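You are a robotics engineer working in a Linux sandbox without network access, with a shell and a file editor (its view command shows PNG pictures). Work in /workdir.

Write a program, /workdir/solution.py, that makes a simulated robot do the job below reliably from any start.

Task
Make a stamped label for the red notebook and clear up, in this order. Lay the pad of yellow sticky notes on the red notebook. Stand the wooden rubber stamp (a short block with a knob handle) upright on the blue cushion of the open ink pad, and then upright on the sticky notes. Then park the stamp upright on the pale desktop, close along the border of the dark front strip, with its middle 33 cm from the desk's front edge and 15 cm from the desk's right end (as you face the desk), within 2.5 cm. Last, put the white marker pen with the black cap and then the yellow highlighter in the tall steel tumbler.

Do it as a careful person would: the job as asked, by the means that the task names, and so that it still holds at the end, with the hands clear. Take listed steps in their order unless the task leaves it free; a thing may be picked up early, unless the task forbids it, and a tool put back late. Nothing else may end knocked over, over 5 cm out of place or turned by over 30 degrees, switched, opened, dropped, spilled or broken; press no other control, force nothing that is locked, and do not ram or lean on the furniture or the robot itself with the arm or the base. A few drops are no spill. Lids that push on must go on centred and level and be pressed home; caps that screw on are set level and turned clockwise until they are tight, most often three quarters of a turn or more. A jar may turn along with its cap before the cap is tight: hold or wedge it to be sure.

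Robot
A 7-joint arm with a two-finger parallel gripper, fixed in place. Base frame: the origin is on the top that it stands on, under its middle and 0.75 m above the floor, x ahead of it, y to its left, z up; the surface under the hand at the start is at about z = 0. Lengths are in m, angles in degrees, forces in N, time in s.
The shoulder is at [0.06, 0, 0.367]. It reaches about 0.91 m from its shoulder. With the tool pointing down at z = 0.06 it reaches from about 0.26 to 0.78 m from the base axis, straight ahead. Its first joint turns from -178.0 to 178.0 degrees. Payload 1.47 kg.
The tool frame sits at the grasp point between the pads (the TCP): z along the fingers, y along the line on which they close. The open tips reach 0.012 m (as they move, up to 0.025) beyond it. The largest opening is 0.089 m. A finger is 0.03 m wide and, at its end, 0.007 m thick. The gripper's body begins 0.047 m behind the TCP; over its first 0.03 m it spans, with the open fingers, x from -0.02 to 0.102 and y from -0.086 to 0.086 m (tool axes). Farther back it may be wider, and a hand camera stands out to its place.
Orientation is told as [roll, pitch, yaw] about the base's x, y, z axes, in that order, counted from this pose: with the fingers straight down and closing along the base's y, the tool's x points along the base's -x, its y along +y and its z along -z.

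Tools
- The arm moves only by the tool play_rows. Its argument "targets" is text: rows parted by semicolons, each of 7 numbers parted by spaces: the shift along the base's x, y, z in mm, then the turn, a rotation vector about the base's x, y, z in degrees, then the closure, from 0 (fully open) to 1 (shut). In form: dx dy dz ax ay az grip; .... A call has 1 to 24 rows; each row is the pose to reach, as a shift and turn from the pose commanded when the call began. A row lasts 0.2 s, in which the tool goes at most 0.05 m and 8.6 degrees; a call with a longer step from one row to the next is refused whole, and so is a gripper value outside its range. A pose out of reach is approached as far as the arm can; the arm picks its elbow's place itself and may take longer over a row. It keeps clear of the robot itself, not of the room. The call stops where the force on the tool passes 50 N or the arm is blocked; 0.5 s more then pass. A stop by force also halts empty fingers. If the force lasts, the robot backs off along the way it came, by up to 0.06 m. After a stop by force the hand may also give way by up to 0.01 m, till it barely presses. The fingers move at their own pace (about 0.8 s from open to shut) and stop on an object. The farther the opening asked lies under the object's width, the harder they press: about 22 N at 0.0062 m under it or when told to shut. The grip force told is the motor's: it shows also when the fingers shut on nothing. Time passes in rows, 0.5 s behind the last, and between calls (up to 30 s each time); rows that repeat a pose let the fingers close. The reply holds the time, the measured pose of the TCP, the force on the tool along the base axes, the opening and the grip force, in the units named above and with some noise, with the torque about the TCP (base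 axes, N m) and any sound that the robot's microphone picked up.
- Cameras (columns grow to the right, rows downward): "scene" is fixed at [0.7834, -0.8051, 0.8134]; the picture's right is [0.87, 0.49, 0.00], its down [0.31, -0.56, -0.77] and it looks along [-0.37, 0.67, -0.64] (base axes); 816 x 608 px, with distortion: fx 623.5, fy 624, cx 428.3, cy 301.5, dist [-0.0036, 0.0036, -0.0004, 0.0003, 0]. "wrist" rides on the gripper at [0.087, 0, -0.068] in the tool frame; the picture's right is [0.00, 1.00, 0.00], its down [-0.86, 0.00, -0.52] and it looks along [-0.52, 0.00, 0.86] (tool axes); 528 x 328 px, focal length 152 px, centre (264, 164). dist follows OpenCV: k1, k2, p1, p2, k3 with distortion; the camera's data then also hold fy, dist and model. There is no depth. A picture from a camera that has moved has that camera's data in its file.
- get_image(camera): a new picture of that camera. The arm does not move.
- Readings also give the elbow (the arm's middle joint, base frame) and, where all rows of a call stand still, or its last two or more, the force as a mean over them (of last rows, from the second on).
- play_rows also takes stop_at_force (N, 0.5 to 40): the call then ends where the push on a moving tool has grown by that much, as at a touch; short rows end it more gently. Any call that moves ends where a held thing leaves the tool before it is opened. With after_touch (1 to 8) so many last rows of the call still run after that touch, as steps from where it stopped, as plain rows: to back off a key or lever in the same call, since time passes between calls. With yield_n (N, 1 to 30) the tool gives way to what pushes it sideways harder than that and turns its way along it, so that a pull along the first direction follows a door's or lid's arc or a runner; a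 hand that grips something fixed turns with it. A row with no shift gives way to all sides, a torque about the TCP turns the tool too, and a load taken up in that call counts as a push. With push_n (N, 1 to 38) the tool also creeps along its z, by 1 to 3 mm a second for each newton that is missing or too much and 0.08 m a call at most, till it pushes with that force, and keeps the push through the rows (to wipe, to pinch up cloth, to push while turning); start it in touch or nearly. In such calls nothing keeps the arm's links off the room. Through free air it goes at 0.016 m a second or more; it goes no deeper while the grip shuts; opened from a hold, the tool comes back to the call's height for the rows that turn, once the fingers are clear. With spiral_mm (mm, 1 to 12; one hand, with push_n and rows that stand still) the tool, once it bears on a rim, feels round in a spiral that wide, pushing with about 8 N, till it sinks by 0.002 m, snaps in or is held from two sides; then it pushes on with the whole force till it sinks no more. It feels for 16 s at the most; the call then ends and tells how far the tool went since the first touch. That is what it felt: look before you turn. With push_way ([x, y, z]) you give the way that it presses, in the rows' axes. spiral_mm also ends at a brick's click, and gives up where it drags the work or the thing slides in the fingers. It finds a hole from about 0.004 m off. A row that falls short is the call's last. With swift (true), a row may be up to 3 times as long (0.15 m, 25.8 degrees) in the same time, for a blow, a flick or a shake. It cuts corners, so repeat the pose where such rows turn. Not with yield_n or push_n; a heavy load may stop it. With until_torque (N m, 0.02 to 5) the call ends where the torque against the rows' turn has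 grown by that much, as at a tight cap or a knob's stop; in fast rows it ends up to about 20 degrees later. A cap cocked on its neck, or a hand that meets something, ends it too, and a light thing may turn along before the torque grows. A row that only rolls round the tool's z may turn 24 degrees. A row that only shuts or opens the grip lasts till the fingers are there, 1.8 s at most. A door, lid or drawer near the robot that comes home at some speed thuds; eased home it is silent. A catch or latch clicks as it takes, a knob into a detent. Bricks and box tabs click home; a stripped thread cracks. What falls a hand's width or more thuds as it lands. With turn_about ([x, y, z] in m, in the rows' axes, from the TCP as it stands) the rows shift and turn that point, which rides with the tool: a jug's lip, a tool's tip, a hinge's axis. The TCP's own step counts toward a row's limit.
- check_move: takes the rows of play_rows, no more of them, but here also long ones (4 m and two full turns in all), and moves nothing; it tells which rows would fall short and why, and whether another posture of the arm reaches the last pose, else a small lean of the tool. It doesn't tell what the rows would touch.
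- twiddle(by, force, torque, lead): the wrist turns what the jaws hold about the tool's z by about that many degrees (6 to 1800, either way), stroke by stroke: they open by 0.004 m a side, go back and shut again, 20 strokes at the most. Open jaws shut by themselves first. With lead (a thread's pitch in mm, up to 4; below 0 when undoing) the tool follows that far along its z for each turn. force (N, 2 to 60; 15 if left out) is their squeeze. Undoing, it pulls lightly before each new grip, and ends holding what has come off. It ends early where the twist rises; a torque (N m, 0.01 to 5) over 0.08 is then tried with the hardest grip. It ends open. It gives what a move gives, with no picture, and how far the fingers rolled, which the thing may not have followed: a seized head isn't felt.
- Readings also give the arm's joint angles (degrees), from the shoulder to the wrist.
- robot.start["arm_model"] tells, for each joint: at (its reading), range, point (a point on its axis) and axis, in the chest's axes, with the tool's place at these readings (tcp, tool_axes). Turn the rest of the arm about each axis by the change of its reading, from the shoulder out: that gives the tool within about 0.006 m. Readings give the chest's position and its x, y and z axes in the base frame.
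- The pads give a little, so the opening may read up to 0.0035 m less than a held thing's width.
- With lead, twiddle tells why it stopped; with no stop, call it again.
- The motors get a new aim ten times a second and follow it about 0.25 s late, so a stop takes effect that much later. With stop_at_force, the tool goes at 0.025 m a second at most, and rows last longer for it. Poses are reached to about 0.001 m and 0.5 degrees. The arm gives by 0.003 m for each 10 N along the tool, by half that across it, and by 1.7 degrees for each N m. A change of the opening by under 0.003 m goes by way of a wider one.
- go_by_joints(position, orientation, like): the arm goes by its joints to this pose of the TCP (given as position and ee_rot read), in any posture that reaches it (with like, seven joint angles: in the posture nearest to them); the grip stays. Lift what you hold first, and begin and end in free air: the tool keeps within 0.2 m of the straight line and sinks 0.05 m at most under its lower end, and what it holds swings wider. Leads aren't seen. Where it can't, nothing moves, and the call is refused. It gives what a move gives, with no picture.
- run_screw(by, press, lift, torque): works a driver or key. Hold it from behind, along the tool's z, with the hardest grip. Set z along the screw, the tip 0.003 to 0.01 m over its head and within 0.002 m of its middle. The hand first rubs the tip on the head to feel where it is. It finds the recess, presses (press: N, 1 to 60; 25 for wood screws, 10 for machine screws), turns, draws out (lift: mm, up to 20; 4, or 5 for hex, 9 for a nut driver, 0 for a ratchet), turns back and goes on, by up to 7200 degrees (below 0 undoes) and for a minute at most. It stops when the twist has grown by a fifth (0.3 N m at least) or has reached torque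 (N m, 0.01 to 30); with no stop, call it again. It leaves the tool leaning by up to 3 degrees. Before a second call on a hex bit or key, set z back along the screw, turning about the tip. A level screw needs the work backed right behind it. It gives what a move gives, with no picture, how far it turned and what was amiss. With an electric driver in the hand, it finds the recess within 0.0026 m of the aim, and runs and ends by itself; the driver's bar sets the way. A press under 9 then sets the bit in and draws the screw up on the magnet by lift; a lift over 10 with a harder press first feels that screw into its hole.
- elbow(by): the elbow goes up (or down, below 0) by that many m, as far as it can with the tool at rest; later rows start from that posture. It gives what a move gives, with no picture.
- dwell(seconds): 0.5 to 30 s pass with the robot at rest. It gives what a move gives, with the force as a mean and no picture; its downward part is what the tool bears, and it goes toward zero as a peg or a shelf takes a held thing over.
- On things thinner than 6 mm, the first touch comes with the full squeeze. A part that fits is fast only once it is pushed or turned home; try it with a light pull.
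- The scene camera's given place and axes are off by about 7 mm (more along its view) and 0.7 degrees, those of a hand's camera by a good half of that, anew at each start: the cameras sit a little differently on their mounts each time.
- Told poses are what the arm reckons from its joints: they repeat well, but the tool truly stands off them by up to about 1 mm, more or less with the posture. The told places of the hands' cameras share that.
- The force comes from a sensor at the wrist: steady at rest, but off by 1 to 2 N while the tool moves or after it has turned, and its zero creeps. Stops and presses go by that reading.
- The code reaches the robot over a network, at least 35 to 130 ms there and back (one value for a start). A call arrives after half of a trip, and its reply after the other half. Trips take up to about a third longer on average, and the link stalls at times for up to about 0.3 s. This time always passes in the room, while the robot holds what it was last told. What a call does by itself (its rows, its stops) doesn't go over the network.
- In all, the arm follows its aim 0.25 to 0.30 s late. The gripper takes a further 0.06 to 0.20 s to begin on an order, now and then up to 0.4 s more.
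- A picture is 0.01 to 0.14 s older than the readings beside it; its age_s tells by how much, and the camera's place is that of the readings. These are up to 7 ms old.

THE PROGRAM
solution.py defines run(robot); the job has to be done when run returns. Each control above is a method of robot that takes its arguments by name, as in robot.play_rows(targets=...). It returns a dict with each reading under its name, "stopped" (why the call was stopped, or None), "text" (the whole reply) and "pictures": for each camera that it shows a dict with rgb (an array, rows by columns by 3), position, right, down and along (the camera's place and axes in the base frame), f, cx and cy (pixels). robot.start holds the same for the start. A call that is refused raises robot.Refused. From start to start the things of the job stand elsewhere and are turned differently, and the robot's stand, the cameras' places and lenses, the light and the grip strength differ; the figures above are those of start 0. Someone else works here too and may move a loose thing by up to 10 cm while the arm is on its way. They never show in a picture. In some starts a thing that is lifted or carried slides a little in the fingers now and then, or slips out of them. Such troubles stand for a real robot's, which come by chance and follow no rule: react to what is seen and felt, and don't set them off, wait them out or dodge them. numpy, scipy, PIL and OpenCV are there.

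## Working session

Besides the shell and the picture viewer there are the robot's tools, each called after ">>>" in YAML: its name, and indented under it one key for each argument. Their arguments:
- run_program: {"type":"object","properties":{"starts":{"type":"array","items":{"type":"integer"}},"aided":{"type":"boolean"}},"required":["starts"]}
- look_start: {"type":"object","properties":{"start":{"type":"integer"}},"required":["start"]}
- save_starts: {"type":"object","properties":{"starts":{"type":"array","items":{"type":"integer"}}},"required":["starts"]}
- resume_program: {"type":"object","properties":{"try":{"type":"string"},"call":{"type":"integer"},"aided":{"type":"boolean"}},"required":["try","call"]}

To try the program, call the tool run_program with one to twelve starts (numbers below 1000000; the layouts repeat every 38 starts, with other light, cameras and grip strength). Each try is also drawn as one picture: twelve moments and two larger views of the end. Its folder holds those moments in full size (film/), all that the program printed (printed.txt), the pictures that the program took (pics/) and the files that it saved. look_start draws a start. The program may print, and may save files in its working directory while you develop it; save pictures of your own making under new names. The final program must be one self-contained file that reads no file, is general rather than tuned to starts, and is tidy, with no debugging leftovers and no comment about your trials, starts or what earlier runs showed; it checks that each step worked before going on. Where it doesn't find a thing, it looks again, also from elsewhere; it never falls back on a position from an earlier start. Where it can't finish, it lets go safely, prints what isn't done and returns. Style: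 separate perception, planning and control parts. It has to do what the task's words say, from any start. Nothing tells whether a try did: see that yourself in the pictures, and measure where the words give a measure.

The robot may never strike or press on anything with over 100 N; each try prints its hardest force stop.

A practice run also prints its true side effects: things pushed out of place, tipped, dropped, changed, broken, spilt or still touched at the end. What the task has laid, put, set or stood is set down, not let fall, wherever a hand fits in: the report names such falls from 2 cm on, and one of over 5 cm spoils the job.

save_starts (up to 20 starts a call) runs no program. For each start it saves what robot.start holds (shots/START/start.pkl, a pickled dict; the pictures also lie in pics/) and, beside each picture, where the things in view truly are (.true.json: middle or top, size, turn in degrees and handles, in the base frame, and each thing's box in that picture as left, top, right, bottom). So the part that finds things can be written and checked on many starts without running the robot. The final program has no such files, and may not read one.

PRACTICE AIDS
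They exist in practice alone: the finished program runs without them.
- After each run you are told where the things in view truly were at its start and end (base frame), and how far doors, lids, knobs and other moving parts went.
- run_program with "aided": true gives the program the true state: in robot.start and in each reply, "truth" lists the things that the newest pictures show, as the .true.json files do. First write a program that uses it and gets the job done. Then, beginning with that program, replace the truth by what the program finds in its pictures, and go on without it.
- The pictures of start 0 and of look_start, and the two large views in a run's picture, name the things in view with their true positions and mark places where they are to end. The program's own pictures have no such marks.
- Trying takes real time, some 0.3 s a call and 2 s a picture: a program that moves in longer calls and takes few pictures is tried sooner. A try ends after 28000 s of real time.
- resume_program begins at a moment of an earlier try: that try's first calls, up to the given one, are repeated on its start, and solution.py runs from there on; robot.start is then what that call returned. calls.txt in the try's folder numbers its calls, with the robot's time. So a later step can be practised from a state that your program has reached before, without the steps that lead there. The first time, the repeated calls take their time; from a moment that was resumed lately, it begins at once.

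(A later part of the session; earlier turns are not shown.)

```bash
cd /workdir && cat src/b_percept.py && cat dev/t9.py dev/ds.py dev/lib.py
```

```text
# =============================================================================
# Perception
# =============================================================================

RED, BLUE, YELLOW, WOOD, DARK, LIGHT, EDGE = range(7)
CUE_CHANNEL = np.array([0, 1, 2, 3, 4, 4, 4])
CUE_SIGN = np.array([1, 1, 1, 1, -1, 1, 1], np.float32)
CUE_FLOOR = np.array([0.3, 0.3, 0.3, 0.3, 0.1, 0.1, 0.1], np.float32)
CUE_FULL = np.array([0.45, 0.45, 0.45, 0.45, 0.22, 0.1, 0.1], np.float32)


def cue_maps(rgb):
    """Per pixel: how red, blue, yellow and wood-coloured it is, and how bright (desktop = 1)."""
    logs = np.log(cv2.GaussianBlur(rgb, (0, 0), 0.7) + 0.06)
    r, y = logs[..., 0] - logs[..., 1], logs[..., 1] - logs[..., 2]
    orange = r - 0.45 * y
    colours = [(r - 1.2 * np.maximum(y, 0) - 0.1) / 0.35, (-y - 0.5 * r - 0.18) / 0.35,
               np.min([(y - 0.07) / 0.24, (-orange - 0.05) / 0.12, (r + 0.35) / 0.15], 0),
               np.min([(y - 0.07) / 0.16, (orange + 0.14) / 0.1, (0.27 - orange) / 0.1], 0)]
    return np.stack([*np.clip(colours, 0, 1), cv2.GaussianBlur(rgb.mean(-1), (0, 0), 0.5)])


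def contrast(inner, outer, cues):
    """The step from inside to outside in the direction that a cue expects, and its strength (-1 to 1)."""
    step = np.where(cues == EDGE, np.abs(inner - outer), CUE_SIGN[cues] * (inner - outer))
    return step, np.clip(step / (inner + outer + CUE_FLOOR[cues]) / CUE_FULL[cues], -1, 1)


class Solid:
    """A convex part of a thing, with the cue that tells it from what is around it."""

    def __init__(self, cue, corners):
        self.cue, self.corners = cue, np.asarray(corners, float)
        self.planes = np.unique(ConvexHull(self.corners).equations.round(6), axis=0)

    @np.errstate(divide="ignore", invalid="ignore")
    def entry(self, eye, points, grown):
        """Where sight lines enter it, as a part of the way to their points; inf if they don't."""
        rates = (points - eye) @ self.planes[:, :3].T
        parts = (grown - self.planes[:, 3] - self.planes[:, :3] @ eye) / rates
        enter, leave = np.where(rates < 0, parts, 0).max(1), np.where(rates > 0, parts, np.inf).min(1)
        return np.where(enter < leave, enter, np.inf)

    def silhouette(self, eye):
        """Starts and ends of the edges that bound it as seen from an eye, clockwise."""
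        rays = self.corners - eye
        along = unit(unit(rays).mean(0))
        right = unit(np.cross(along, (0.36, 0.48, 0.8)))
        flat = rays @ np.stack([right, np.cross(along, right)], 1) / (rays @ along)[:, None]
        order = cv2.convexHull(flat.astype(np.float32), returnPoints=False)[:, 0]
        return self.corners[order], self.corners[np.roll(order, -1)]


def slab(cue, xs, ys, zs):
    return Solid(cue, list(itertools.product(xs, ys, zs)))


def turned(cue, profile, lying=False):
    """Solid of revolution from (height, radius) pairs, about z or, lying, about x."""
    corners = np.vstack([radius * heading(deg(np.arange(0, 360, 18))) + height * Z for height, radius in profile])
    return Solid(cue, np.roll(corners, 1, 1) if lying else corners)


PARTS = {
    NOTES: [slab(YELLOW, (-0.038, 0.038), (-0.038, 0.038), (0, 0.010))],
    NOTEBOOK: [slab(RED, (-0.074, 0.074), (-0.105, 0.105), (0.011, 0.013))],
    CUSHION: [slab(BLUE, (-0.048, 0.048), (-0.029, 0.029), (0.013, 0.014)),
              slab(DARK, (-0.053, 0.053), (-0.034, 0.106), (0, 0.009))],
    STAMP: [slab(WOOD, (-0.030, 0.030), (-0.014, 0.014), (0.004, BLOCK_HEIGHT)),
            turned(WOOD, [(BLOCK_HEIGHT, 0.008), (0.05, 0.008)]),
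            turned(WOOD, [(0.046, 0.008), (0.056, 0.0135), (KNOB_HEIGHT, KNOB_RADIUS), (0.073, 0.0125), (0.078, 0.007)])],
    MARKER: [turned(DARK, [(0.0205, 0.009), (0.0675, 0.0085)], True),
             turned(LIGHT, [(-0.06, 0.0085), (0.0205, 0.0085)], True),
             turned(DARK, [(-0.0675, 0.0075), (-0.06, 0.008)], True)],
    HIGHLIGHTER: [turned(YELLOW, [(-0.059, 0.008), (0.061, 0.0085)], True)],
    TUMBLER: [turned(EDGE, [(0, 0.032), (0.01, 0.036), (0.159, 0.036)]),
              turned(DARK, [(0.159, TUMBLER_BORE), (0.16, TUMBLER_BORE)])],
}
STAND_PLATE = slab(EDGE, (-0.135, 0.135), (-0.13, 0.225), (0.07, 0.10))


@dataclass
class Outline:
    """Points on a thing's outline in its own frame, with outward normals, tangents and cues."""
    points: np.ndarray
    normals: np.ndarray
    tangents: np.ndarray
    cues: np.ndarray

    def __getitem__(self, chosen):
        return Outline(self.points[chosen], self.normals[chosen], self.tangents[chosen], self.cues[chosen])


def outline(name, place, eye, count=80):
    """About count points on the outlines of a thing's parts; short sides get more than their share."""
    eye = (eye - place[:3, 3]) @ place[:3, :3]
    edges = [part.silhouette(eye) for part in PARTS[name]]
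    starts, ends = (np.vstack([edge[k] for edge in edges]) for k in (0, 1))
    owners = np.repeat(np.arange(len(edges)), [len(edge[0]) for edge in edges])
    spans = np.cross(unit(ends - eye), unit(starts - eye))
    lengths, normals = np.linalg.norm(spans, axis=1), unit(spans)
    shares = lengths / np.sqrt((normals @ normals.T > 0.8) @ lengths + 1e-9)
    along = np.interp((np.arange(count) + 0.5) / count, np.append(0, np.cumsum(shares)) / shares.sum(),
                      np.arange(len(shares) + 1))
    edge = along.astype(int)
    points = starts[edge] + (0.06 + 0.88 * (along - edge))[:, None] * (ends - starts)[edge]
    cues = np.array([part.cue for part in PARTS[name]])[owners[edge]]
    shown = np.ones(count, bool)
    for k, part in enumerate(PARTS[name] if len(edges) > 1 else ()):
        entry = part.entry(eye, points, -0.0004)
        shown &= (owners[edge] == k) | (entry > np.where(cues == part.cue, 9, 1))
    return Outline(points, normals[edge], unit(ends - starts)[edge], cues)[shown]


class View:
    """A picture as cue maps, with its camera's pose and the bodies that may hide things."""

    def __init__(self, picture, spheres):
        self.focal = np.array([picture["f"], picture.get("fy", picture["f"])], np.float32)
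        self.centre = np.array([picture["cx"], picture["cy"]], np.float32)
        self.rgb = picture["rgb"].astype(np.float32)
        if picture.get("dist") is not None:
            matrix = np.array([[self.focal[0], 0, self.centre[0]], [0, self.focal[1], self.centre[1]], [0, 0, 1]])
            self.rgb = cv2.undistort(self.rgb, matrix, np.array(picture["dist"], float))
        axes = np.column_stack([picture["right"], picture["down"], picture["along"]])
        self.told = self.camera = pose(picture["position"], Rotation.from_matrix(axes).as_matrix())
        self.spheres = spheres[np.linalg.norm(spheres[:, :3] - self.eye, axis=1) > spheres[:, 3] + 0.03]
        self.maps = None

    @property
    def eye(self):
        return self.camera[:3, 3]

    def pixels(self, points):
        """Where points in the camera's frame show."""
        return points[..., :2] / np.maximum(points[..., 2:], 1e-4) * self.focal + self.centre

    def project(self, points):
        return self.pixels((points - self.eye) @ self.camera[:3, :3])

    def sample(self, pixels, channels):
        """Values at pixels (m, n, 2), each of the n columns from its own channel."""
        height, width = self.maps.shape[1:]
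        columns = np.clip(pixels[..., 0], 0, width - 1).astype(np.float32)
        rows = (np.clip(pixels[..., 1], 0, height - 1) + channels * height).astype(np.float32)
        return cv2.remap(self.maps.reshape(-1, width), columns, rows, cv2.INTER_LINEAR)

    def shows(self, points, others=()):
        """Which points (n, 3) are in the picture and not behind the robot or other things."""
        pixels = self.project(points)
        shown = ((pixels > 2) & (pixels < np.array(self.rgb.shape[1::-1]) - 3)).all(1)
        rays, centres = points - self.eye, self.spheres[:, :3] - self.eye
        lengths = np.linalg.norm(rays, axis=1)[:, None]
        along = rays @ centres.T / lengths
        nearest = np.clip(along, 0, lengths + 0.003)
        misses = dot(centres, centres) - 2 * nearest * along + nearest ** 2
        shown &= (misses > (self.spheres[:, 3] + 0.002 + 1.5 * nearest / self.focal[0]) ** 2).all(1)
        shown &= STAND_PLATE.entry(self.eye, points, 0.003) > 1
        for name, place in others:
            inverse = np.linalg.inv(place)
            eye, local = apply(inverse, self.eye[None])[0], apply(inverse, points)
            for part in PARTS[name]:
                shown &= part.entry(eye, local, 0.002) > 1 - 0.008 / lengths[:, 0]
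        return shown

    def colours(self, points):
        """Log colours at points (m, n, 3); nan where they are hidden."""
        pixels = self.project(points).astype(np.float32)
        colours = np.log(cv2.remap(self.rgb, pixels[..., 0], pixels[..., 1], cv2.INTER_LINEAR) + 6)
        colours[~np.array([self.shows(row) for row in points])] = np.nan
        return colours


def nudged(place, change, pivot):
    """A pose after a small shift and a turn about a pivot, both in the parent's axes."""
    spin = cv2.Rodrigues(np.asarray(change[3:], float))[0]
    return pose(pivot + change[:3] + spin @ (place[:3, 3] - pivot), spin @ place[:3, :3])


@dataclass
class Sighting:
    """A thing's outline matched to the edges in one picture."""
    name: str
    view: View
    place: np.ndarray
    points: np.ndarray
    directions: np.ndarray
    edges: np.ndarray
    weights: np.ndarray
    quality: float
    share: float

    def misses(self, place):
        """How far the edges lie outside the outline of a pose, in pixels."""
        return self.edges - dot(self.view.project(apply(place, self.points)), self.directions)

    def slopes(self, place, axes, pivot):
        """Change of the outline's pixels per shift along some axes and turn about them at a pivot."""
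        points, camera = apply(place, self.points), self.view.camera
        local = (points - camera[:3, 3]) @ camera[:3, :3]
        across = self.directions * self.view.focal / local[:, 2:]
        pull = np.column_stack([across, -dot(across, local[:, :2]) / local[:, 2]]) @ camera[:3, :3].T
        return np.hstack([pull @ axes, np.cross(points - pivot, pull) @ axes])


def match_edges(view, name, place, reach, others):
    """Looks for an edge within reach (m) of each visible point of a thing's outline."""
    whole = outline(name, place, view.eye)
    line = whole[view.shows(apply(place, whole.points), others)]
    if len(line.points) < 12:
        return None
    pixels = view.project(apply(place, line.points))
    tangents = unit(view.project(apply(place, line.points + 1e-4 * line.tangents)) - pixels)
    directions = np.column_stack([tangents[:, 1], -tangents[:, 0]])
    widths = np.maximum(np.abs(dot(view.project(apply(place, line.points + reach * line.normals)) - pixels, directions)), 1.5)
    offsets = np.arange(-np.ceil(min(1.5 * widths.max(), 25)) - 2, np.ceil(min(1.5 * widths.max(), 25)) + 2.1, 0.5)
    profile = np.mean([view.sample(pixels + offsets[:, None, None] * directions + side * tangents, CUE_CHANNEL[line.cues])
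                       for side in (-1, 0, 1)], 0)
    steps, strengths = contrast(profile[:-6], profile[6:], line.cues)
    peaks = (steps[1:-1] >= steps[:-2]) & (steps[1:-1] >= steps[2:])
    offsets = offsets[4:-4]
    merits = peaks * np.clip(strengths[1:-1], 0, 1) * np.exp(-0.5 * (offsets[:, None] / widths) ** 2)
    best, each = (merits * (1 + 0.2 * steps[1:-1] / (np.abs(steps).max(0) + 1e-6))).argmax(0), np.arange(len(pixels))
    before, peak, after = (steps[best + k, each] for k in range(3))
    found = offsets[best] + 0.25 * np.clip((after - before) / (2 * peak - before - after + 1e-6), -1, 1)
    weights = merits[best, each]
    return Sighting(name, view, place, line.points, directions, dot(pixels, directions) + found, weights,
                    weights.mean(), len(pixels) / len(whole.points))


def fit(view, name, place, freedom, others):
    """Draws a thing's pose to the edges near its outline, within the given freedom."""
    axes, pivot, spread = freedom.axes, freedom.pivot(place), np.append(freedom.spread, 0.5)
    change, start = np.zeros(7), place
    for reach in (0.006, 0.004, 0.003, 0.002):
        sighting = match_edges(view, name, place, reach, others)
        if sighting is None:
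            return None
        scale = max(1.0, 0.7 * reach * view.focal[0] / np.linalg.norm(place[:3, 3] - view.eye))
        for _ in range(3):
            misses = sighting.misses(place) - change[6]
            slopes = np.column_stack([sighting.slopes(place, axes, pivot), np.ones(len(misses))])
            weights = 0.4 * sighting.weights / (1 + (misses / scale) ** 2) / scale ** 2
            change += np.linalg.solve(slopes.T * weights @ slopes + np.diag(spread ** -2.0),
                                      slopes.T @ (weights * misses) - change / spread ** 2)
            place = nudged(start, np.append(axes @ change[:3], axes @ change[3:6]), pivot)
    return match_edges(view, name, place, 0.002, others)


def sweep(view, name, rests, shifts, others, count=4):
    """The poses, of some rests each moved by some shifts, whose outlines suit a picture best."""
    middle = np.mean(apply(rests[0], PARTS[name][0].corners), 0)
    centres = np.array([apply(rest, PARTS[name][0].corners).mean(0) for rest in rests])
    useful = view.shows(middle + shifts) | view.shows(middle + shifts + 0.03 * X) | view.shows(middle + shifts + 0.03 * Y)
    if PARTS[name][0].cue < DARK:
        around = (centres.mean(0) + 0.25 * SIZE[name][0] * np.vstack([np.zeros(3), heading(deg(np.arange(0, 360, 45)))]))
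        useful &= view.sample(view.project(shifts[:, None] + around), PARTS[name][0].cue).max(1) > 0.4
    shifts, found = shifts[useful], []
    groups = np.unique(np.round(unit(middle + shifts - view.eye) / 0.4), axis=0, return_inverse=True)[1]
    for group in np.unique(groups):
        spots = shifts[groups == group]
        moves = (spots @ view.camera[:3, :3]).astype(np.float32)[:, None]
        for rest in rests:
            line = outline(name, shifted(rest, spots.mean(0)), view.eye, 36)
            inner, outer = (
                view.sample(view.pixels(moves + apply(np.linalg.inv(view.camera) @ rest, line.points + side * line.normals)
                                        .astype(np.float32)), CUE_CHANNEL[line.cues]) for side in (-0.005, 0.005))
            scores = contrast(inner, outer, line.cues)[1].mean(1)
            found += [(scores[k], shifted(rest, spots[k])) for k in np.argsort(-scores)[:1]]
    chosen = []
    for score, place in sorted(found, key=lambda pair: -pair[0]):
        gaps = [pose_gap(place, other) for other in chosen]
        if score > 0.2 and len(chosen) < count and all(shift > 0.015 or angle > deg(25) for shift, angle in gaps):
            chosen.append(place)
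    return chosen


@dataclass
class Freedom:
    """How far a thing's pose may be off along and about some axes, and about which point it turns."""
    spread: np.ndarray
    axes: np.ndarray
    hinge: np.ndarray = None

    def pivot(self, place):
        return place[:3, 3] if self.hinge is None else self.hinge


STANDING = np.array([0.03, 0.03, 0.0003, 0.003, 0.003, 0.4])
FALLEN = np.array([0.03, 0.03, 0.008, 0.1, 0.1, 0.4])
SLIDING = np.array([0.008, 0.001, 0.008, 0.02, 0.25, 0.02])
from ds import *
def mkview(S,s,arm,ref):
    fr=arm.frames(s['joints']); sp=np.vstack([carried(fr[k],b) for k,b in enumerate(LINK_SPHERES)]+[carried(s['tool'],hand_spheres(s['opening']))])
    v=View(s['pic'],sp); v.maps=cue_maps(v.rgb/ref); return v
def draw(v,name,place,sg,rad,size=300):
    c=v.project(apply(place,np.array([[0,0,SIZE[name][2]/2 if name not in PENS else 0]])))[0]; d=np.linalg.norm(place[:3,3]-v.eye); r=rad*v.focal[0]/d; k=size/2/r
    A=np.array([[k,0,size/2-k*c[0]],[0,k,size/2-k*c[1]]]); m=gam(cv2.warpAffine(v.rgb.clip(0,255).astype(np.uint8),A,(size,size),flags=cv2.INTER_CUBIC))
    def pt(u): return tuple(np.round(A@np.append(u,1)).astype(int).tolist())
    o=outline(name,place,v.eye,160); P=apply(place,o.points)
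    for u,ok in zip(v.project(P),v.shows(P)): cv2.circle(m,pt(u),1,(0,255,255) if ok else (255,0,255),-1)
    if sg:
        u=v.project(apply(sg.place,sg.points))+sg.misses(sg.place)[:,None]*sg.directions
        for x,w in zip(u,sg.weights): cv2.circle(m,pt(x),2,(int(255*(1-w)),int(255*w),0),1)
        cv2.putText(m,'q%.2f s%.2f'%(sg.quality,sg.share),(3,14),0,.5,(255,255,255),1)
    return m
if __name__=='__main__':
    S,sh=shots('009_start0'); arm=Arm(S); ref=np.exp(np.array([.25+.087,.087,-.173])+4.66-.087).astype(np.float32)-6; print(ref)
    ims=[]
    for name,ks,rad in ((NOTES,(6,7,11),.08),(NOTEBOOK,(3,11),.16),(CUSHION,(14,15),.13),(STAMP,(6,13,14,27,31),.07),(MARKER,(27,28),.1),(HIGHLIGHTER,(1,46),.09),(TUMBLER,(2,3,14,42),.14)):
        for k in ks:
            s=sh[k]; v=mkview(S,s,arm,ref); p=true_places(s['truth'])[name]
            sg=fit(v,name,p,Freedom(STANDING,np.eye(3)),[])
            print(name,k,s['camera'],None if sg is None else ((sg.place-p)[:3,3]*1000,np.degrees(wrap(yaw_of(sg.place)-yaw_of(p))).round(1),round(sg.quality,2),np.average(sg.misses(sg.place),weights=sg.weights).round(2)))
            ims.append(draw(v,name,sg.place if sg else p,sg,rad))
    sheet('v.jpg',ims,5)
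from lib import *
import glob
def shots(run):
    """list of dict(camera, pic, joints, opening, tool, truth(dict), index)"""
    L=pickle.load(open(f'/workdir/runs/{run}/log.pkl','rb')); out=[]; T={}; last=None
    for i,(n,kw,r) in enumerate(L):
        if 'position' in r: last=r
        now={}
        for t in r.get('truth') or []:
            k=t['name']+(' body' if t['name']=='ink pad' and 'centre' in t else ''); now[k]=t
        T={**T,**now}
        for cam,p in (r.get('pictures') or {}).items():
            R=Rotation.from_euler('xyz',last['ee_rot'],degrees=True).as_matrix()@np.diag([-1.,1,-1])
            out.append(dict(camera=cam,pic=p,joints=deg(last['joint angles']),opening=last['finger_gap'],grip=last['grasp_force'],tool=pose(last['position'],R),truth=T,now=now,index=i))
    return L[0][2],out
RUNS=sorted(os.path.basename(os.path.dirname(p)) for p in glob.glob('/workdir/runs/01[01]*/log.pkl')+glob.glob('/workdir/runs/009*/log.pkl'))
def proj(c,P):
    d=np.asarray(P,float)-c['position']; x=d@c['right']; y=d@c['down']; z=d@c['along']
    return np.stack([c['f']*x/z+c['cx'],c.get('fy',c['f'])*y/z+c['cy']],-1)
def sheet(path,ims,cols):
    h=max(i.shape[0] for i in ims); w=max(i.shape[1] for i in ims); rows=-(-len(ims)//cols); M=np.zeros((rows*h,cols*w,3),np.uint8)
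    for k,m in enumerate(ims): M[k//cols*h:k//cols*h+m.shape[0],k%cols*w:k%cols*w+m.shape[1]]=m
    cv2.imwrite(path,M[...,::-1],[cv2.IMWRITE_JPEG_QUALITY,90])
def gam(m): return (255*(m/255.)**.7).astype(np.uint8)
def crop(p,centre,radius,size=160):
    c=proj(p,centre); d=(np.asarray(centre)-p['position'])@p['along']; r=radius*p['f']/d
    if d<=0: return np.zeros((size,size,3),np.uint8)
    k=size/2/r; A=np.array([[k,0,size/2-k*c[0]],[0,k,size/2-k*c[1]]])
    return gam(cv2.warpAffine(p['rgb'],A,(size,size),flags=cv2.INTER_CUBIC))
import pickle, json, time, sys, os
_g = globals()
for _f in ('a_head','b_percept','c_plan','c_transfer','d_control','e_job'):
    _p=f'/workdir/src/{_f}.py'
    if os.path.exists(_p): exec(compile(open(_p).read(), _p, 'exec'), _g)
np.set_printoptions(precision=3, suppress=True, linewidth=200)
def start(s): return pickle.load(open(f'/workdir/shots/{s}/start.pkl','rb'))
def truth(s):
    T={}
    for c in ('scene','wrist'):
        for t in json.load(open(f'/workdir/shots/{s}/pics/000_{c}.true.json'))['things']: T.setdefault(t['name'],t)
    return T
def true_places(T):
    o={}
    for n,t in T.items():
        if n in SIZE:
            c=np.array(t.get('centre') or t['top'])
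            z=c[2] if n in PENS else (0 if n==CUSHION else t['foot_top_z'][0])
            o[n]=level_pose(c[0],c[1],z,deg(t['yaw']))
    return o
class Desk0:
    def __init__(s,yaw): s.f=turn(Z,yaw)
    def clutter(s): return [Prism(s.f@pose((0,.67,0)),(2,.5),0,0,.05)]
    def inset(s,p): return (p@s.f[:3,:3])[...,1]+.4
class World0:
    def __init__(s,T): s.p=true_places(T); s.desk=Desk0(deg(T[STAMP]['yaw']))
    def places(s): return s.p
```

View /workdir/dev/v.jpg

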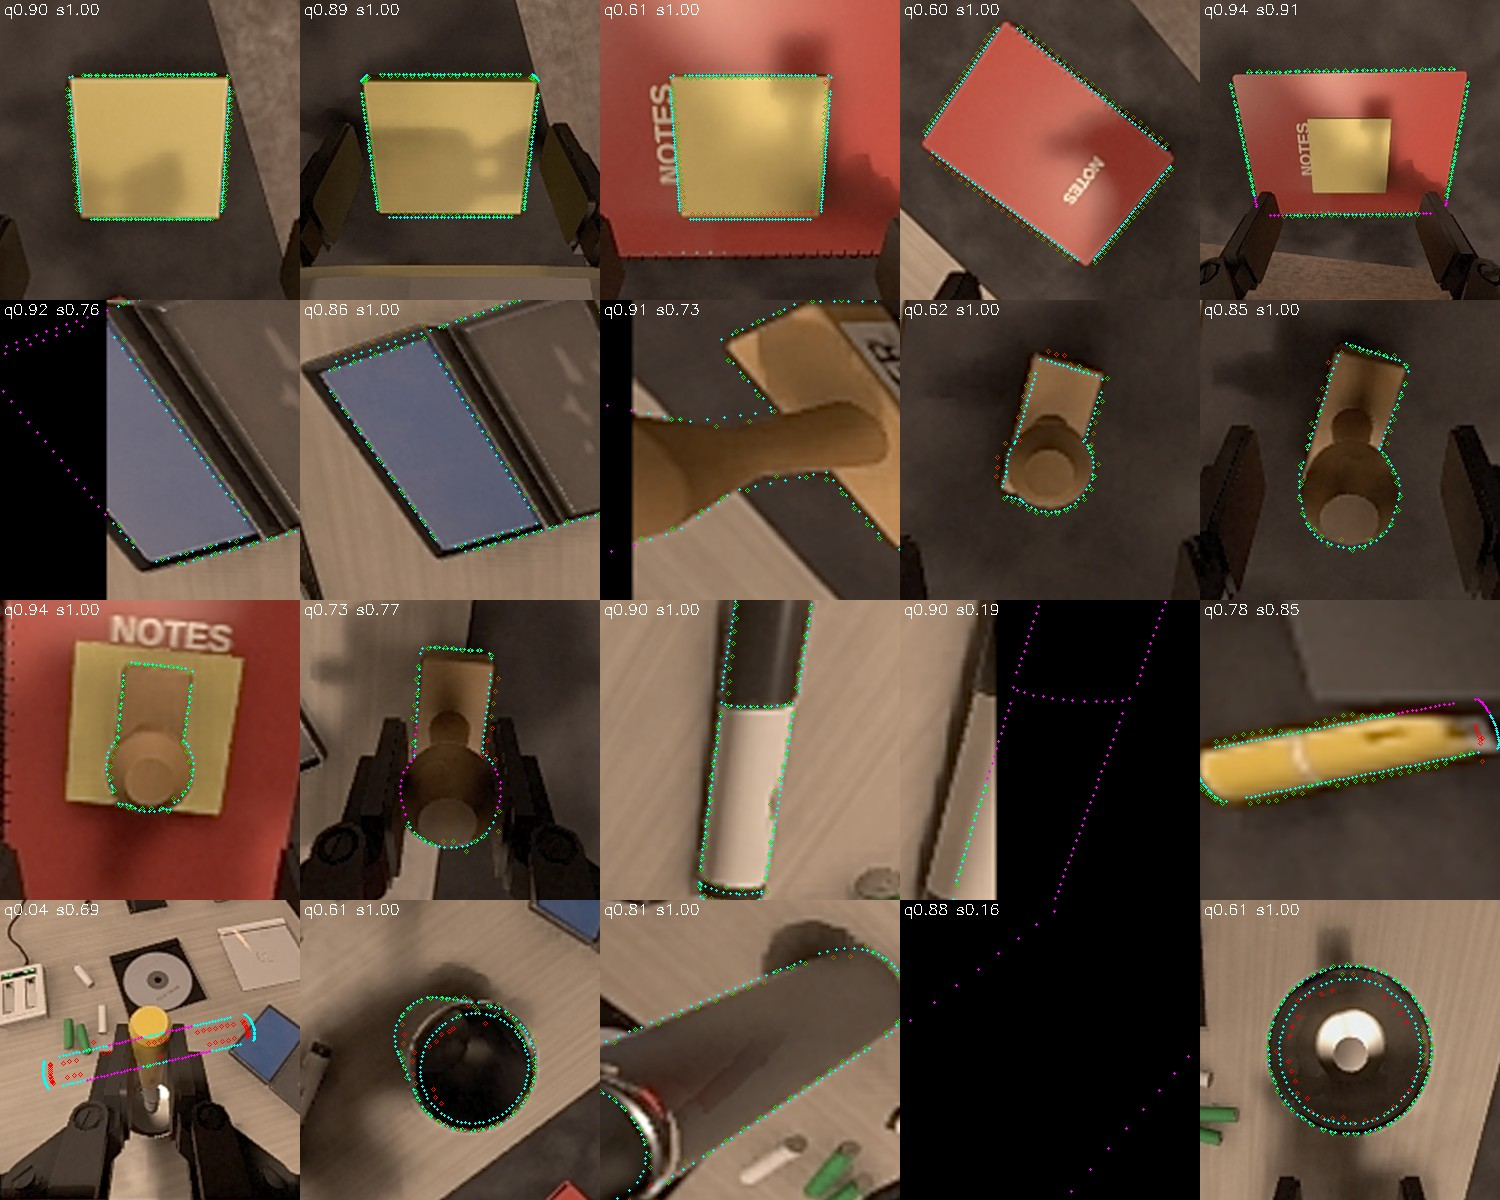

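```bash
cd /workdir && cat src/c_plan.py src/c_transfer.py
```

```text
# =============================================================================
# Planning
# =============================================================================

@dataclass
class Load:
    """What rides on the wrist: the hand at some opening and maybe a thing in it."""
    opening: float
    name: str = None
    in_hand: np.ndarray = None

    def held_spheres(self):
        return carried(self.in_hand, thing_spheres(self.name))


@dataclass
class Station:
    """A working pose and the poses close by for coming and leaving, each with its posture."""
    tool: np.ndarray
    joints: np.ndarray
    entry: np.ndarray
    entry_joints: np.ndarray
    exit: np.ndarray
    exit_joints: np.ndarray


def thing_prisms(name, place):
    """The obstacles that a thing makes."""
    length, width, height = SIZE[name]
    top = place[2, 3] + height
    if name == TUMBLER:
        return [Prism(place, (0, 0), width / 2, 0, top, TUMBLER_BORE)]
    if name == CUSHION:
        case = (length / 2 + 0.006, width / 2 + 0.006)
        return [Prism(place, case, 0, 0, top + 0.002), Prism(place @ pose((0, 0.072, 0)), case, 0, 0, 0.012)]
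    if name == NOTEBOOK:
        return [Prism(place, (length / 2 + 0.002, width / 2), 0, 0, top + 0.002)]
    spheres = carried(place, thing_spheres(name))
    frame = turn(Z, yaw_of(place))
    local = spheres[:, :3] @ frame[:3, :3]
    low, high = (local - spheres[:, 3:]).min(0), (local + spheres[:, 3:]).max(0)
    return [Prism(frame @ pose((low + high) / 2), tuple((high - low)[:2] / 2), 0, 0, high[2])]


def least_gap(spheres, prisms):
    gaps = [(prism.distance(spheres[..., :3]) - spheres[..., 3]).min(-1) for prism in prisms]
    return np.min(gaps, 0)


def mutual_gap(a, b):
    squares = (dot(a[..., :3], a[..., :3])[..., :, None] + dot(b[..., :3], b[..., :3])[..., None, :]
               - 2 * a[..., :3] @ np.swapaxes(b[..., :3], -1, -2))
    return (np.sqrt(np.maximum(squares, 0)) - a[..., :, None, 3] - b[..., None, :, 3]).min((-1, -2))


def shortfall(value, wanted):
    """Cost that is 0 from the wanted value on and 1 at zero."""
    return np.clip(1 - value / wanted, 0, None) ** 2


class Planner:
    """Rates poses and finds paths among the things that the world model knows.

    Gaps are told in four columns: to the desktop, from the hand to obstacles,
    from the held thing to obstacles, and from the arm to obstacles or itself.
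    """

    LEAST_GAPS = np.array([-0.001, 0.002, 0.001, 0.004])
    TRAVEL_GAPS = np.array([0.03, 0.02, 0.02, 0.015])
    SWIVELS = deg([0, -30, 30])
    JOINT_WEIGHTS = np.array([1.0, 1.5, 0.7, 1.0, 0.4, 0.6, 0.25])

    def __init__(self, arm, world):
        self.arm, self.world = arm, world
        self.random = np.random.default_rng(0)

    def obstacles(self, *ignored):
        prisms = STAND + self.world.desk.clutter()
        for name, place in self.world.places().items():
            if name not in ignored:
                prisms += thing_prisms(name, place)
        return prisms

    def _hand_gaps(self, tools, load, prisms):
        hand = carried(tools, hand_spheres(load.opening))
        floor = (hand[..., 2] - hand[..., 3]).min(-1)
        held_gap = np.ones_like(floor)
        if load.name:
            held = carried(tools, load.held_spheres())
            floor = np.minimum(floor, (held[..., 2] - held[..., 3]).min(-1))
            held_gap = least_gap(held, prisms)
        return np.stack([floor, least_gap(hand, prisms), held_gap], -1)

    def _arm_gap(self, frames, load, prisms):
        links = [carried(frames[..., k, :, :], spheres) for k, spheres in enumerate(LINK_SPHERES)]
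        hand = hand_spheres(load.opening)
        hand = hand[hand[:, 3] > 0.01]
        if load.name:
            hand = np.vstack([hand, load.held_spheres()])
        hand = carried(frames[..., 6, :, :], hand)
        moving = np.concatenate(links[1:], -2)
        return np.min([
            least_gap(moving, prisms), (moving[..., 2] - moving[..., 3]).min(-1),
            mutual_gap(np.concatenate(links[:3], -2), np.concatenate(links[4:] + [hand], -2)),
            mutual_gap(np.concatenate(links[3:5], -2), hand) + 0.005], 0)

    def gaps(self, joints, load, prisms):
        frames = self.arm.frames(joints)
        return np.concatenate([self._hand_gaps(frames[..., 6, :, :], load, prisms),
                               self._arm_gap(frames, load, prisms)[..., None]], -1)

    def rate(self, tools, load, prisms):
        """Best posture and its cost for each tool pose; the cost is inf where there is none."""
        joints, costs = np.full((len(tools), 7), np.nan), np.full(len(tools), np.inf)
        hand = self._hand_gaps(tools, load, prisms)
        free = np.flatnonzero((hand >= self.LEAST_GAPS[:3]).all(1))
        if not len(free):
            return joints, costs
        options, swivels = self.arm.postures(tools[free], self.SWIVELS)
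        valid = ~np.isnan(options[..., 0]) & (np.abs(swivels) < deg(70))
        angles = options[valid]
        gap = self._arm_gap(self.arm.frames(angles), load, prisms)
        cost = np.full(valid.shape, np.inf)
        cost[valid] = np.where(gap < self.LEAST_GAPS[3], np.inf, (
            3 * shortfall(gap, 0.05) + 3 * shortfall(self.arm.leeway(angles), deg(25))
            + 3 * shortfall(self.arm.bend(angles), deg(30)) + swivels[valid] ** 2
            + 2 * np.clip(np.abs(angles[:, 4]) - deg(80), 0, None)))
        joints[free] = options[np.arange(len(free)), cost.argmin(1)]
        costs[free] = cost.min(1) + 2 * shortfall(hand[free, 1:], 0.02).sum(1)
        return joints, costs

    def _keeps_clear(self, path, load, prisms, margins):
        """Whether a path keeps its margins; near its ends, the ends' own gaps are allowed."""
        gaps = self.gaps(path, load, prisms)
        places = self.arm.tool(path)[:, :3, 3]
        needed = np.broadcast_to(margins, gaps.shape)
        for end in (0, -1):
            away = np.linalg.norm(places - places[end], axis=1)[:, None]
            needed = np.minimum(needed, gaps[end] - 0.002 + 0.08 * away)
        return bool((gaps >= needed).all())

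    def line(self, joints, shift, load, prisms):
        """The posture after a straight shift of the tool, or None if that is barred."""
        start, path = self.arm.tool(joints), [joints]
        for part in np.linspace(0, 1, int(np.linalg.norm(shift) / 0.015) + 2)[1:]:
            step = self.arm.nearest(shifted(start, part * shift), path[-1])
            if step is None or np.abs(step - path[-1]).max() > deg(30) or self.arm.leeway(step) < deg(2):
                return None
            path.append(step)
        clear = ((self.gaps(path[-1], load, prisms) >= self.LEAST_GAPS).all()
                 and self._keeps_clear(np.array(path), load, prisms, self.LEAST_GAPS + 0.001))
        return path[-1] if clear else None

    def way_out(self, joints, shifts, load, prisms):
        """The first of some shifts that is free, with the posture after it; or None."""
        for shift in shifts:
            end = self.line(joints, shift, load, prisms)
            if end is not None:
                return shift, end
        return None

    def _leg_is_free(self, start, end, load, prisms):
        path = np.linspace(start, end, int(np.abs((end - start) * self.JOINT_WEIGHTS).max() / deg(1.2)) + 3)
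        if load.name:
            inside = self.world.desk.inset(self.arm.tool(path)[:, :3, 3])
            if inside.min() < min(0.06, inside[0], inside[-1]) - 0.02:
                return False
        return self._keeps_clear(path, load, prisms, self.TRAVEL_GAPS)

    def _detours(self, start, goal):
        """Postures above both ends and on the way between them."""
        postures = []
        for joints in (start, goal, (start + goal) / 2):
            tool = self.arm.tool(joints)
            out = heading(self.arm.outward(tool[:3, 3]))
            reach = (tool[:3, 3] - self.arm.shoulder) @ out
            for rise, draw in itertools.product((0.05, 0.12, 0.22), (0, 0.5)):
                postures.append(self.arm.nearest(shifted(tool, rise * Z + draw * (0.5 - reach) * out), joints))
            for height in (0.3, 0.45):
                place = (self.arm.shoulder + 0.45 * out) * (1, 1, 0) + height * Z
                ready = self.arm.postures(tool_pose(place, bearing(out))[None], np.zeros(1))[0][0, 0]
                postures.append(np.append(ready[:6], joints[6]))
        return [p for p in postures if p is not None and not np.isnan(p).any()]

    def route(self, start, goal, load, prisms):
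        """Postures that lead from start to goal by straight joint moves, or None."""
        if self._leg_is_free(start, goal, load, prisms):
            return [goal]
        nodes, tested = [start, goal], {(0, 1): False}
        extra = self._detours(start, goal)
        for _ in range(3):
            nodes += [p for p in extra if self.arm.leeway(p) > deg(3)
                      and (self.gaps(p, load, prisms) >= self.TRAVEL_GAPS).all()]
            chain = self._shortest_chain(np.array(nodes), tested, load, prisms)
            if chain:
                return chain
            picks = self.random.integers(len(nodes), size=(40, 2))
            extra = np.array(nodes)[picks].mean(1) + self.random.normal(0, deg(14), (40, 7))
        return None

    def _shortest_chain(self, nodes, tested, load, prisms):
        """Lazy roadmap search from node 0 to node 1: legs are tested only when they are used."""
        lengths = np.linalg.norm((nodes[:, None] - nodes) * self.JOINT_WEIGHTS, axis=-1) + 0.25
        while True:
            for (a, b), free in tested.items():
                if not free:
                    lengths[a, b] = lengths[b, a] = np.inf
            total, before = dijkstra(lengths, indices=0, return_predecessors=True)
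            if np.isinf(total[1]):
                return None
            chain = [1]
            while chain[0] != 0:
                chain.insert(0, before[chain[0]])
            for leg in (tuple(sorted(pair)) for pair in zip(chain, chain[1:])):
                if leg not in tested:
                    tested[leg] = self._leg_is_free(nodes[leg[0]], nodes[leg[1]], load, prisms)
                if not tested[leg]:
                    break
            else:
                return list(nodes[chain[1:]])


OPEN_WIDTH = {NOTES: FULL_OPENING, STAMP: 0.062, MARKER: 0.036, HIGHLIGHTER: 0.036}
HELD_WIDTH = {NOTES: 0.076, STAMP: 0.030, MARKER: 0.018, HIGHLIGHTER: 0.017}
GROUND_GAP = 0.0013


def pinch(spot, azimuth, tilt, flip, width, depth):
    """Tool pose whose fingers, tilted along a low thing, reach a depth below a spot on it."""
    corner = np.clip(tilt / deg(25), -1, 1) * FINGER_HALF_WIDTH
    ahead = fingertip(width) * np.sin(tilt) - corner * np.cos(tilt)
    drop = fingertip(width) * np.cos(tilt) + FINGER_HALF_WIDTH * abs(np.sin(tilt))
    return tool_pose(spot - ahead * heading(azimuth) + (drop - depth) * Z, azimuth, tilt, flip)


def notes_grips(place):
    for quarter, tilt, back in itertools.product(range(4), deg([-12, 0, 12, 24, 34, 42, 50, 56]), (0, 0.014, 0.026)):
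        azimuth = yaw_of(place) + quarter * np.pi / 2
        spot = place[:3, 3] - back * heading(azimuth)
        yield pinch(spot, azimuth, tilt, 0, HELD_WIDTH[NOTES], -GROUND_GAP), 0.6 * abs(tilt) + 25 * back


def stamp_grips(place):
    knob = apply(place, KNOB_HEIGHT * Z[None])[0]
    for azimuth, tilt, deep in itertools.product(deg(np.arange(0, 360, 15)), deg([0, 15, 30, 45, 58]), (0.006, 0.016)):
        yield tool_pose(knob, azimuth, tilt) @ pose(-deep * Z), 0.5 * tilt + 100 * (deep - 0.006)


def pen_grips(name, place):
    length, width, _ = SIZE[name]
    for end, inset, tilt, flip, lean in itertools.product(
            (1, -1), (0.017, 0.04), deg([-20, 0, 15, 30, 45, 55]), (0, np.pi), deg([0, -12, 12])):
        along = end * heading(yaw_of(place))
        spot = place[:3, 3] + (length / 2 - inset) * along
        depth = width / 2 - GROUND_GAP - (OPEN_WIDTH[name] / 2 + 0.003) * abs(np.sin(lean))
        tool = pinch(np.zeros(3), bearing(-along), tilt, flip, width, depth)
        yield shifted(turn(along, lean) @ tool, spot), 10 * abs(lean) + abs(tilt - deg(30)) + 0.2 * flip


def grips(name, place):
    """Tool poses that take hold of a thing, and what each of them costs."""
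    found = pen_grips(name, place) if name in PENS else notes_grips(place) if name == NOTES else stamp_grips(place)
    tools, costs = zip(*found)
    return np.array(tools), np.array(costs)


@dataclass
class Spot:
    """Goal for a thing that is set down on another one (base) or on the desk (no base)."""
    base: str
    offset: np.ndarray
    tolerance: float
    period: float = np.pi
    alignment: float = 0.05

    def frame(self, places):
        return places[self.base] @ self.offset if self.base else self.offset

    @property
    def support(self):
        return self.base

    def poses(self, places, load):
        turns = deg(np.arange(0, 360, 10))
        poses = np.array([self.frame(places) @ turn(Z, angle) for angle in turns])
        return poses, self.alignment * (wrap(turns, self.period) / deg(20)) ** 2

    def approaches(self, place):
        return [0.05 * Z, 0.025 * Z]

    def holds(self, places, name):
        frame, place = self.frame(places), places[name]
        return np.linalg.norm((place - frame)[:2, 3]) < self.tolerance and place[2, 2] > np.cos(deg(12))


@dataclass
class Inside:
    """Goal for a pen: in the tumbler as deep as the fingers can follow, its ends off to one side."""
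    side: float
    lower_offset: float
    upper_offset: float

    base, support = TUMBLER, None
    RIM_GAP = 0.006

    def poses(self, places, load):
        hand, way, length = np.linalg.inv(load.in_hand), heading(self.side), SIZE[load.name][0]
        stand = (pose(places[TUMBLER][:3, 3] + self.lower_offset * way + TUMBLER_FLOOR * Z)
                 @ turn(np.cross(Z, way), (self.upper_offset - self.lower_offset) / length) @ pose(length / 2 * Z))
        upright = turn(Y, -np.copysign(np.pi / 2, hand[0, 3]))
        poses = np.array([stand @ turn(Z, angle) @ upright for angle in deg(np.arange(0, 360, 15))])
        spheres = carried(poses @ hand, hand_spheres(OPEN_WIDTH[load.name]))
        rises, wall = np.arange(0.03, 0.12, 0.003), thing_prisms(TUMBLER, places[TUMBLER])
        barred = np.array([least_gap(spheres + (0, 0, rise, 0), wall) < self.RIM_GAP for rise in rises])
        rise = np.where(barred, rises[:, None] + 0.003, rises[0]).max(0)
        return shifted(poses, rise[:, None] * Z), 20 * rise

    def approaches(self, place):
        rise = SIZE[TUMBLER][2] + SIZE[MARKER][0] / 2 - place[2, 3]
        return [(rise + gap) * Z - 0.6 * self.lower_offset * heading(self.side) for gap in (0.03, 0.015)]


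class TransferPlanner(Planner):
    """Chooses how to take a thing so that it can be put where it belongs."""

    def _station(self, tool, joints, entries, entry_load, exits, exit_load, prisms):
        entry = self.way_out(joints, entries, entry_load, prisms)
        leave = entry and self.way_out(joints, exits, exit_load, prisms)
        return leave and Station(tool, joints, shifted(tool, entry[0]), entry[1], shifted(tool, leave[0]), leave[1])

    def retreats(self, tool):
        back = -tool[:3, 2]
        return [0.07 * back, 0.07 * unit(back + Z), 0.06 * Z, 0.04 * back]

    def lifts(self, tool):
        away = heading(self.arm.outward(tool[:3, 3]))
        back = unit(-tool[:3, 2] * (1, 1, 0))
        return [0.045 * Z, 0.025 * Z] + [0.02 * Z + reach * way for reach in (0.05, 0.1) for way in (back, away)]

    def pick(self, name, tool, joints):
        """The station for taking a thing with the tool at a pose, or None."""
        held = Load(HELD_WIDTH[name], name, np.linalg.inv(tool) @ self.world.places()[name])
        return self._station(tool, joints, self.retreats(tool), Load(OPEN_WIDTH[name]),
                             self.lifts(tool), held, self.obstacles(name))

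    def _rate_goal(self, load, goal):
        poses, costs = goal.poses(self.world.places(), load)
        tools = poses @ np.linalg.inv(load.in_hand)
        joints, effort = self.rate(tools, Load(OPEN_WIDTH[load.name], load.name, load.in_hand),
                                   self.obstacles(load.name, goal.support))
        return tools, joints, costs + effort

    def _put(self, load, goal, tool, joints):
        return self._station(tool, joints, goal.approaches(tool @ load.in_hand), load, self.retreats(tool),
                             Load(OPEN_WIDTH[load.name]), self.obstacles(load.name, goal.support))

    def put(self, load, goal, now):
        """The best station for putting a held thing at its goal, or None."""
        tools, joints, costs = self._rate_goal(load, goal)
        costs = costs + self._effort(now, joints)
        for k in np.argsort(costs)[:min(8, np.isfinite(costs).sum())]:
            station = self._put(load, goal, tools[k], joints[k])
            if station:
                return station
        return None

    def _effort(self, start, ends):
        return 0.3 * np.nan_to_num(np.linalg.norm((ends - start) * self.JOINT_WEIGHTS, axis=-1))

    def transfer(self, name, goal):
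        """Stations for taking a thing and for putting it at its goal, with their cost; or None."""
        place = self.world.places()[name]
        tools, costs = grips(name, place)
        joints, effort = self.rate(tools, Load(OPEN_WIDTH[name]), self.obstacles(name))
        costs, options = costs + effort, []
        for k in np.argsort(costs)[:min(40, np.isfinite(costs).sum())]:
            load = Load(HELD_WIDTH[name], name, np.linalg.inv(tools[k]) @ place)
            ends, end_joints, end_costs = self._rate_goal(load, goal)
            totals = costs[k] + end_costs + self._effort(joints[k], end_joints)
            options += [(totals[j], k, load, ends[j], end_joints[j])
                        for j in np.argsort(totals)[:3] if np.isfinite(totals[j])]
        picks = {}
        for total, k, load, end, end_joints in sorted(options, key=lambda option: option[0])[:40]:
            if k not in picks:
                picks[k] = self.pick(name, tools[k], joints[k])
            put = picks[k] and self._put(load, goal, end, end_joints)
            if put:
                return picks[k], put, total
        return None

    def lookouts(self, place, load, height):
        """Postures, best first, in which the wrist camera looks down at a place from a height."""
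        out, tools, costs = self.arm.outward(place), [], []
        for swing, tilt, back, rise in itertools.product(
                deg([0, -45, 45, -90, 90, 180]), deg([25, 0, 45]), (0, 0.07, 0.14), (0, 0.06, 0.14)):
            tool = tool_pose((0, 0, 0), out + swing, tilt)
            eye = place + (height + rise) * Z - back * heading(out if self._is_far(place) else out + np.pi)
            tools.append(shifted(tool, eye - tool[:3, :3] @ WRIST_CAMERA))
            costs.append(0.3 * abs(swing) + abs(tilt - deg(25)) + 6 * back + 8 * rise)
        joints, effort = self.rate(np.array(tools), load, self.obstacles())
        costs = np.array(costs) + effort
        free = [k for k in np.argsort(costs) if np.isfinite(costs[k])]
        return [joints[k] for k in free[:30] if (self.gaps(joints[k], load, self.obstacles()) >= self.TRAVEL_GAPS).all()]

    def _is_far(self, place):
        return np.linalg.norm((place - self.arm.shoulder)[:2]) > 0.4
```

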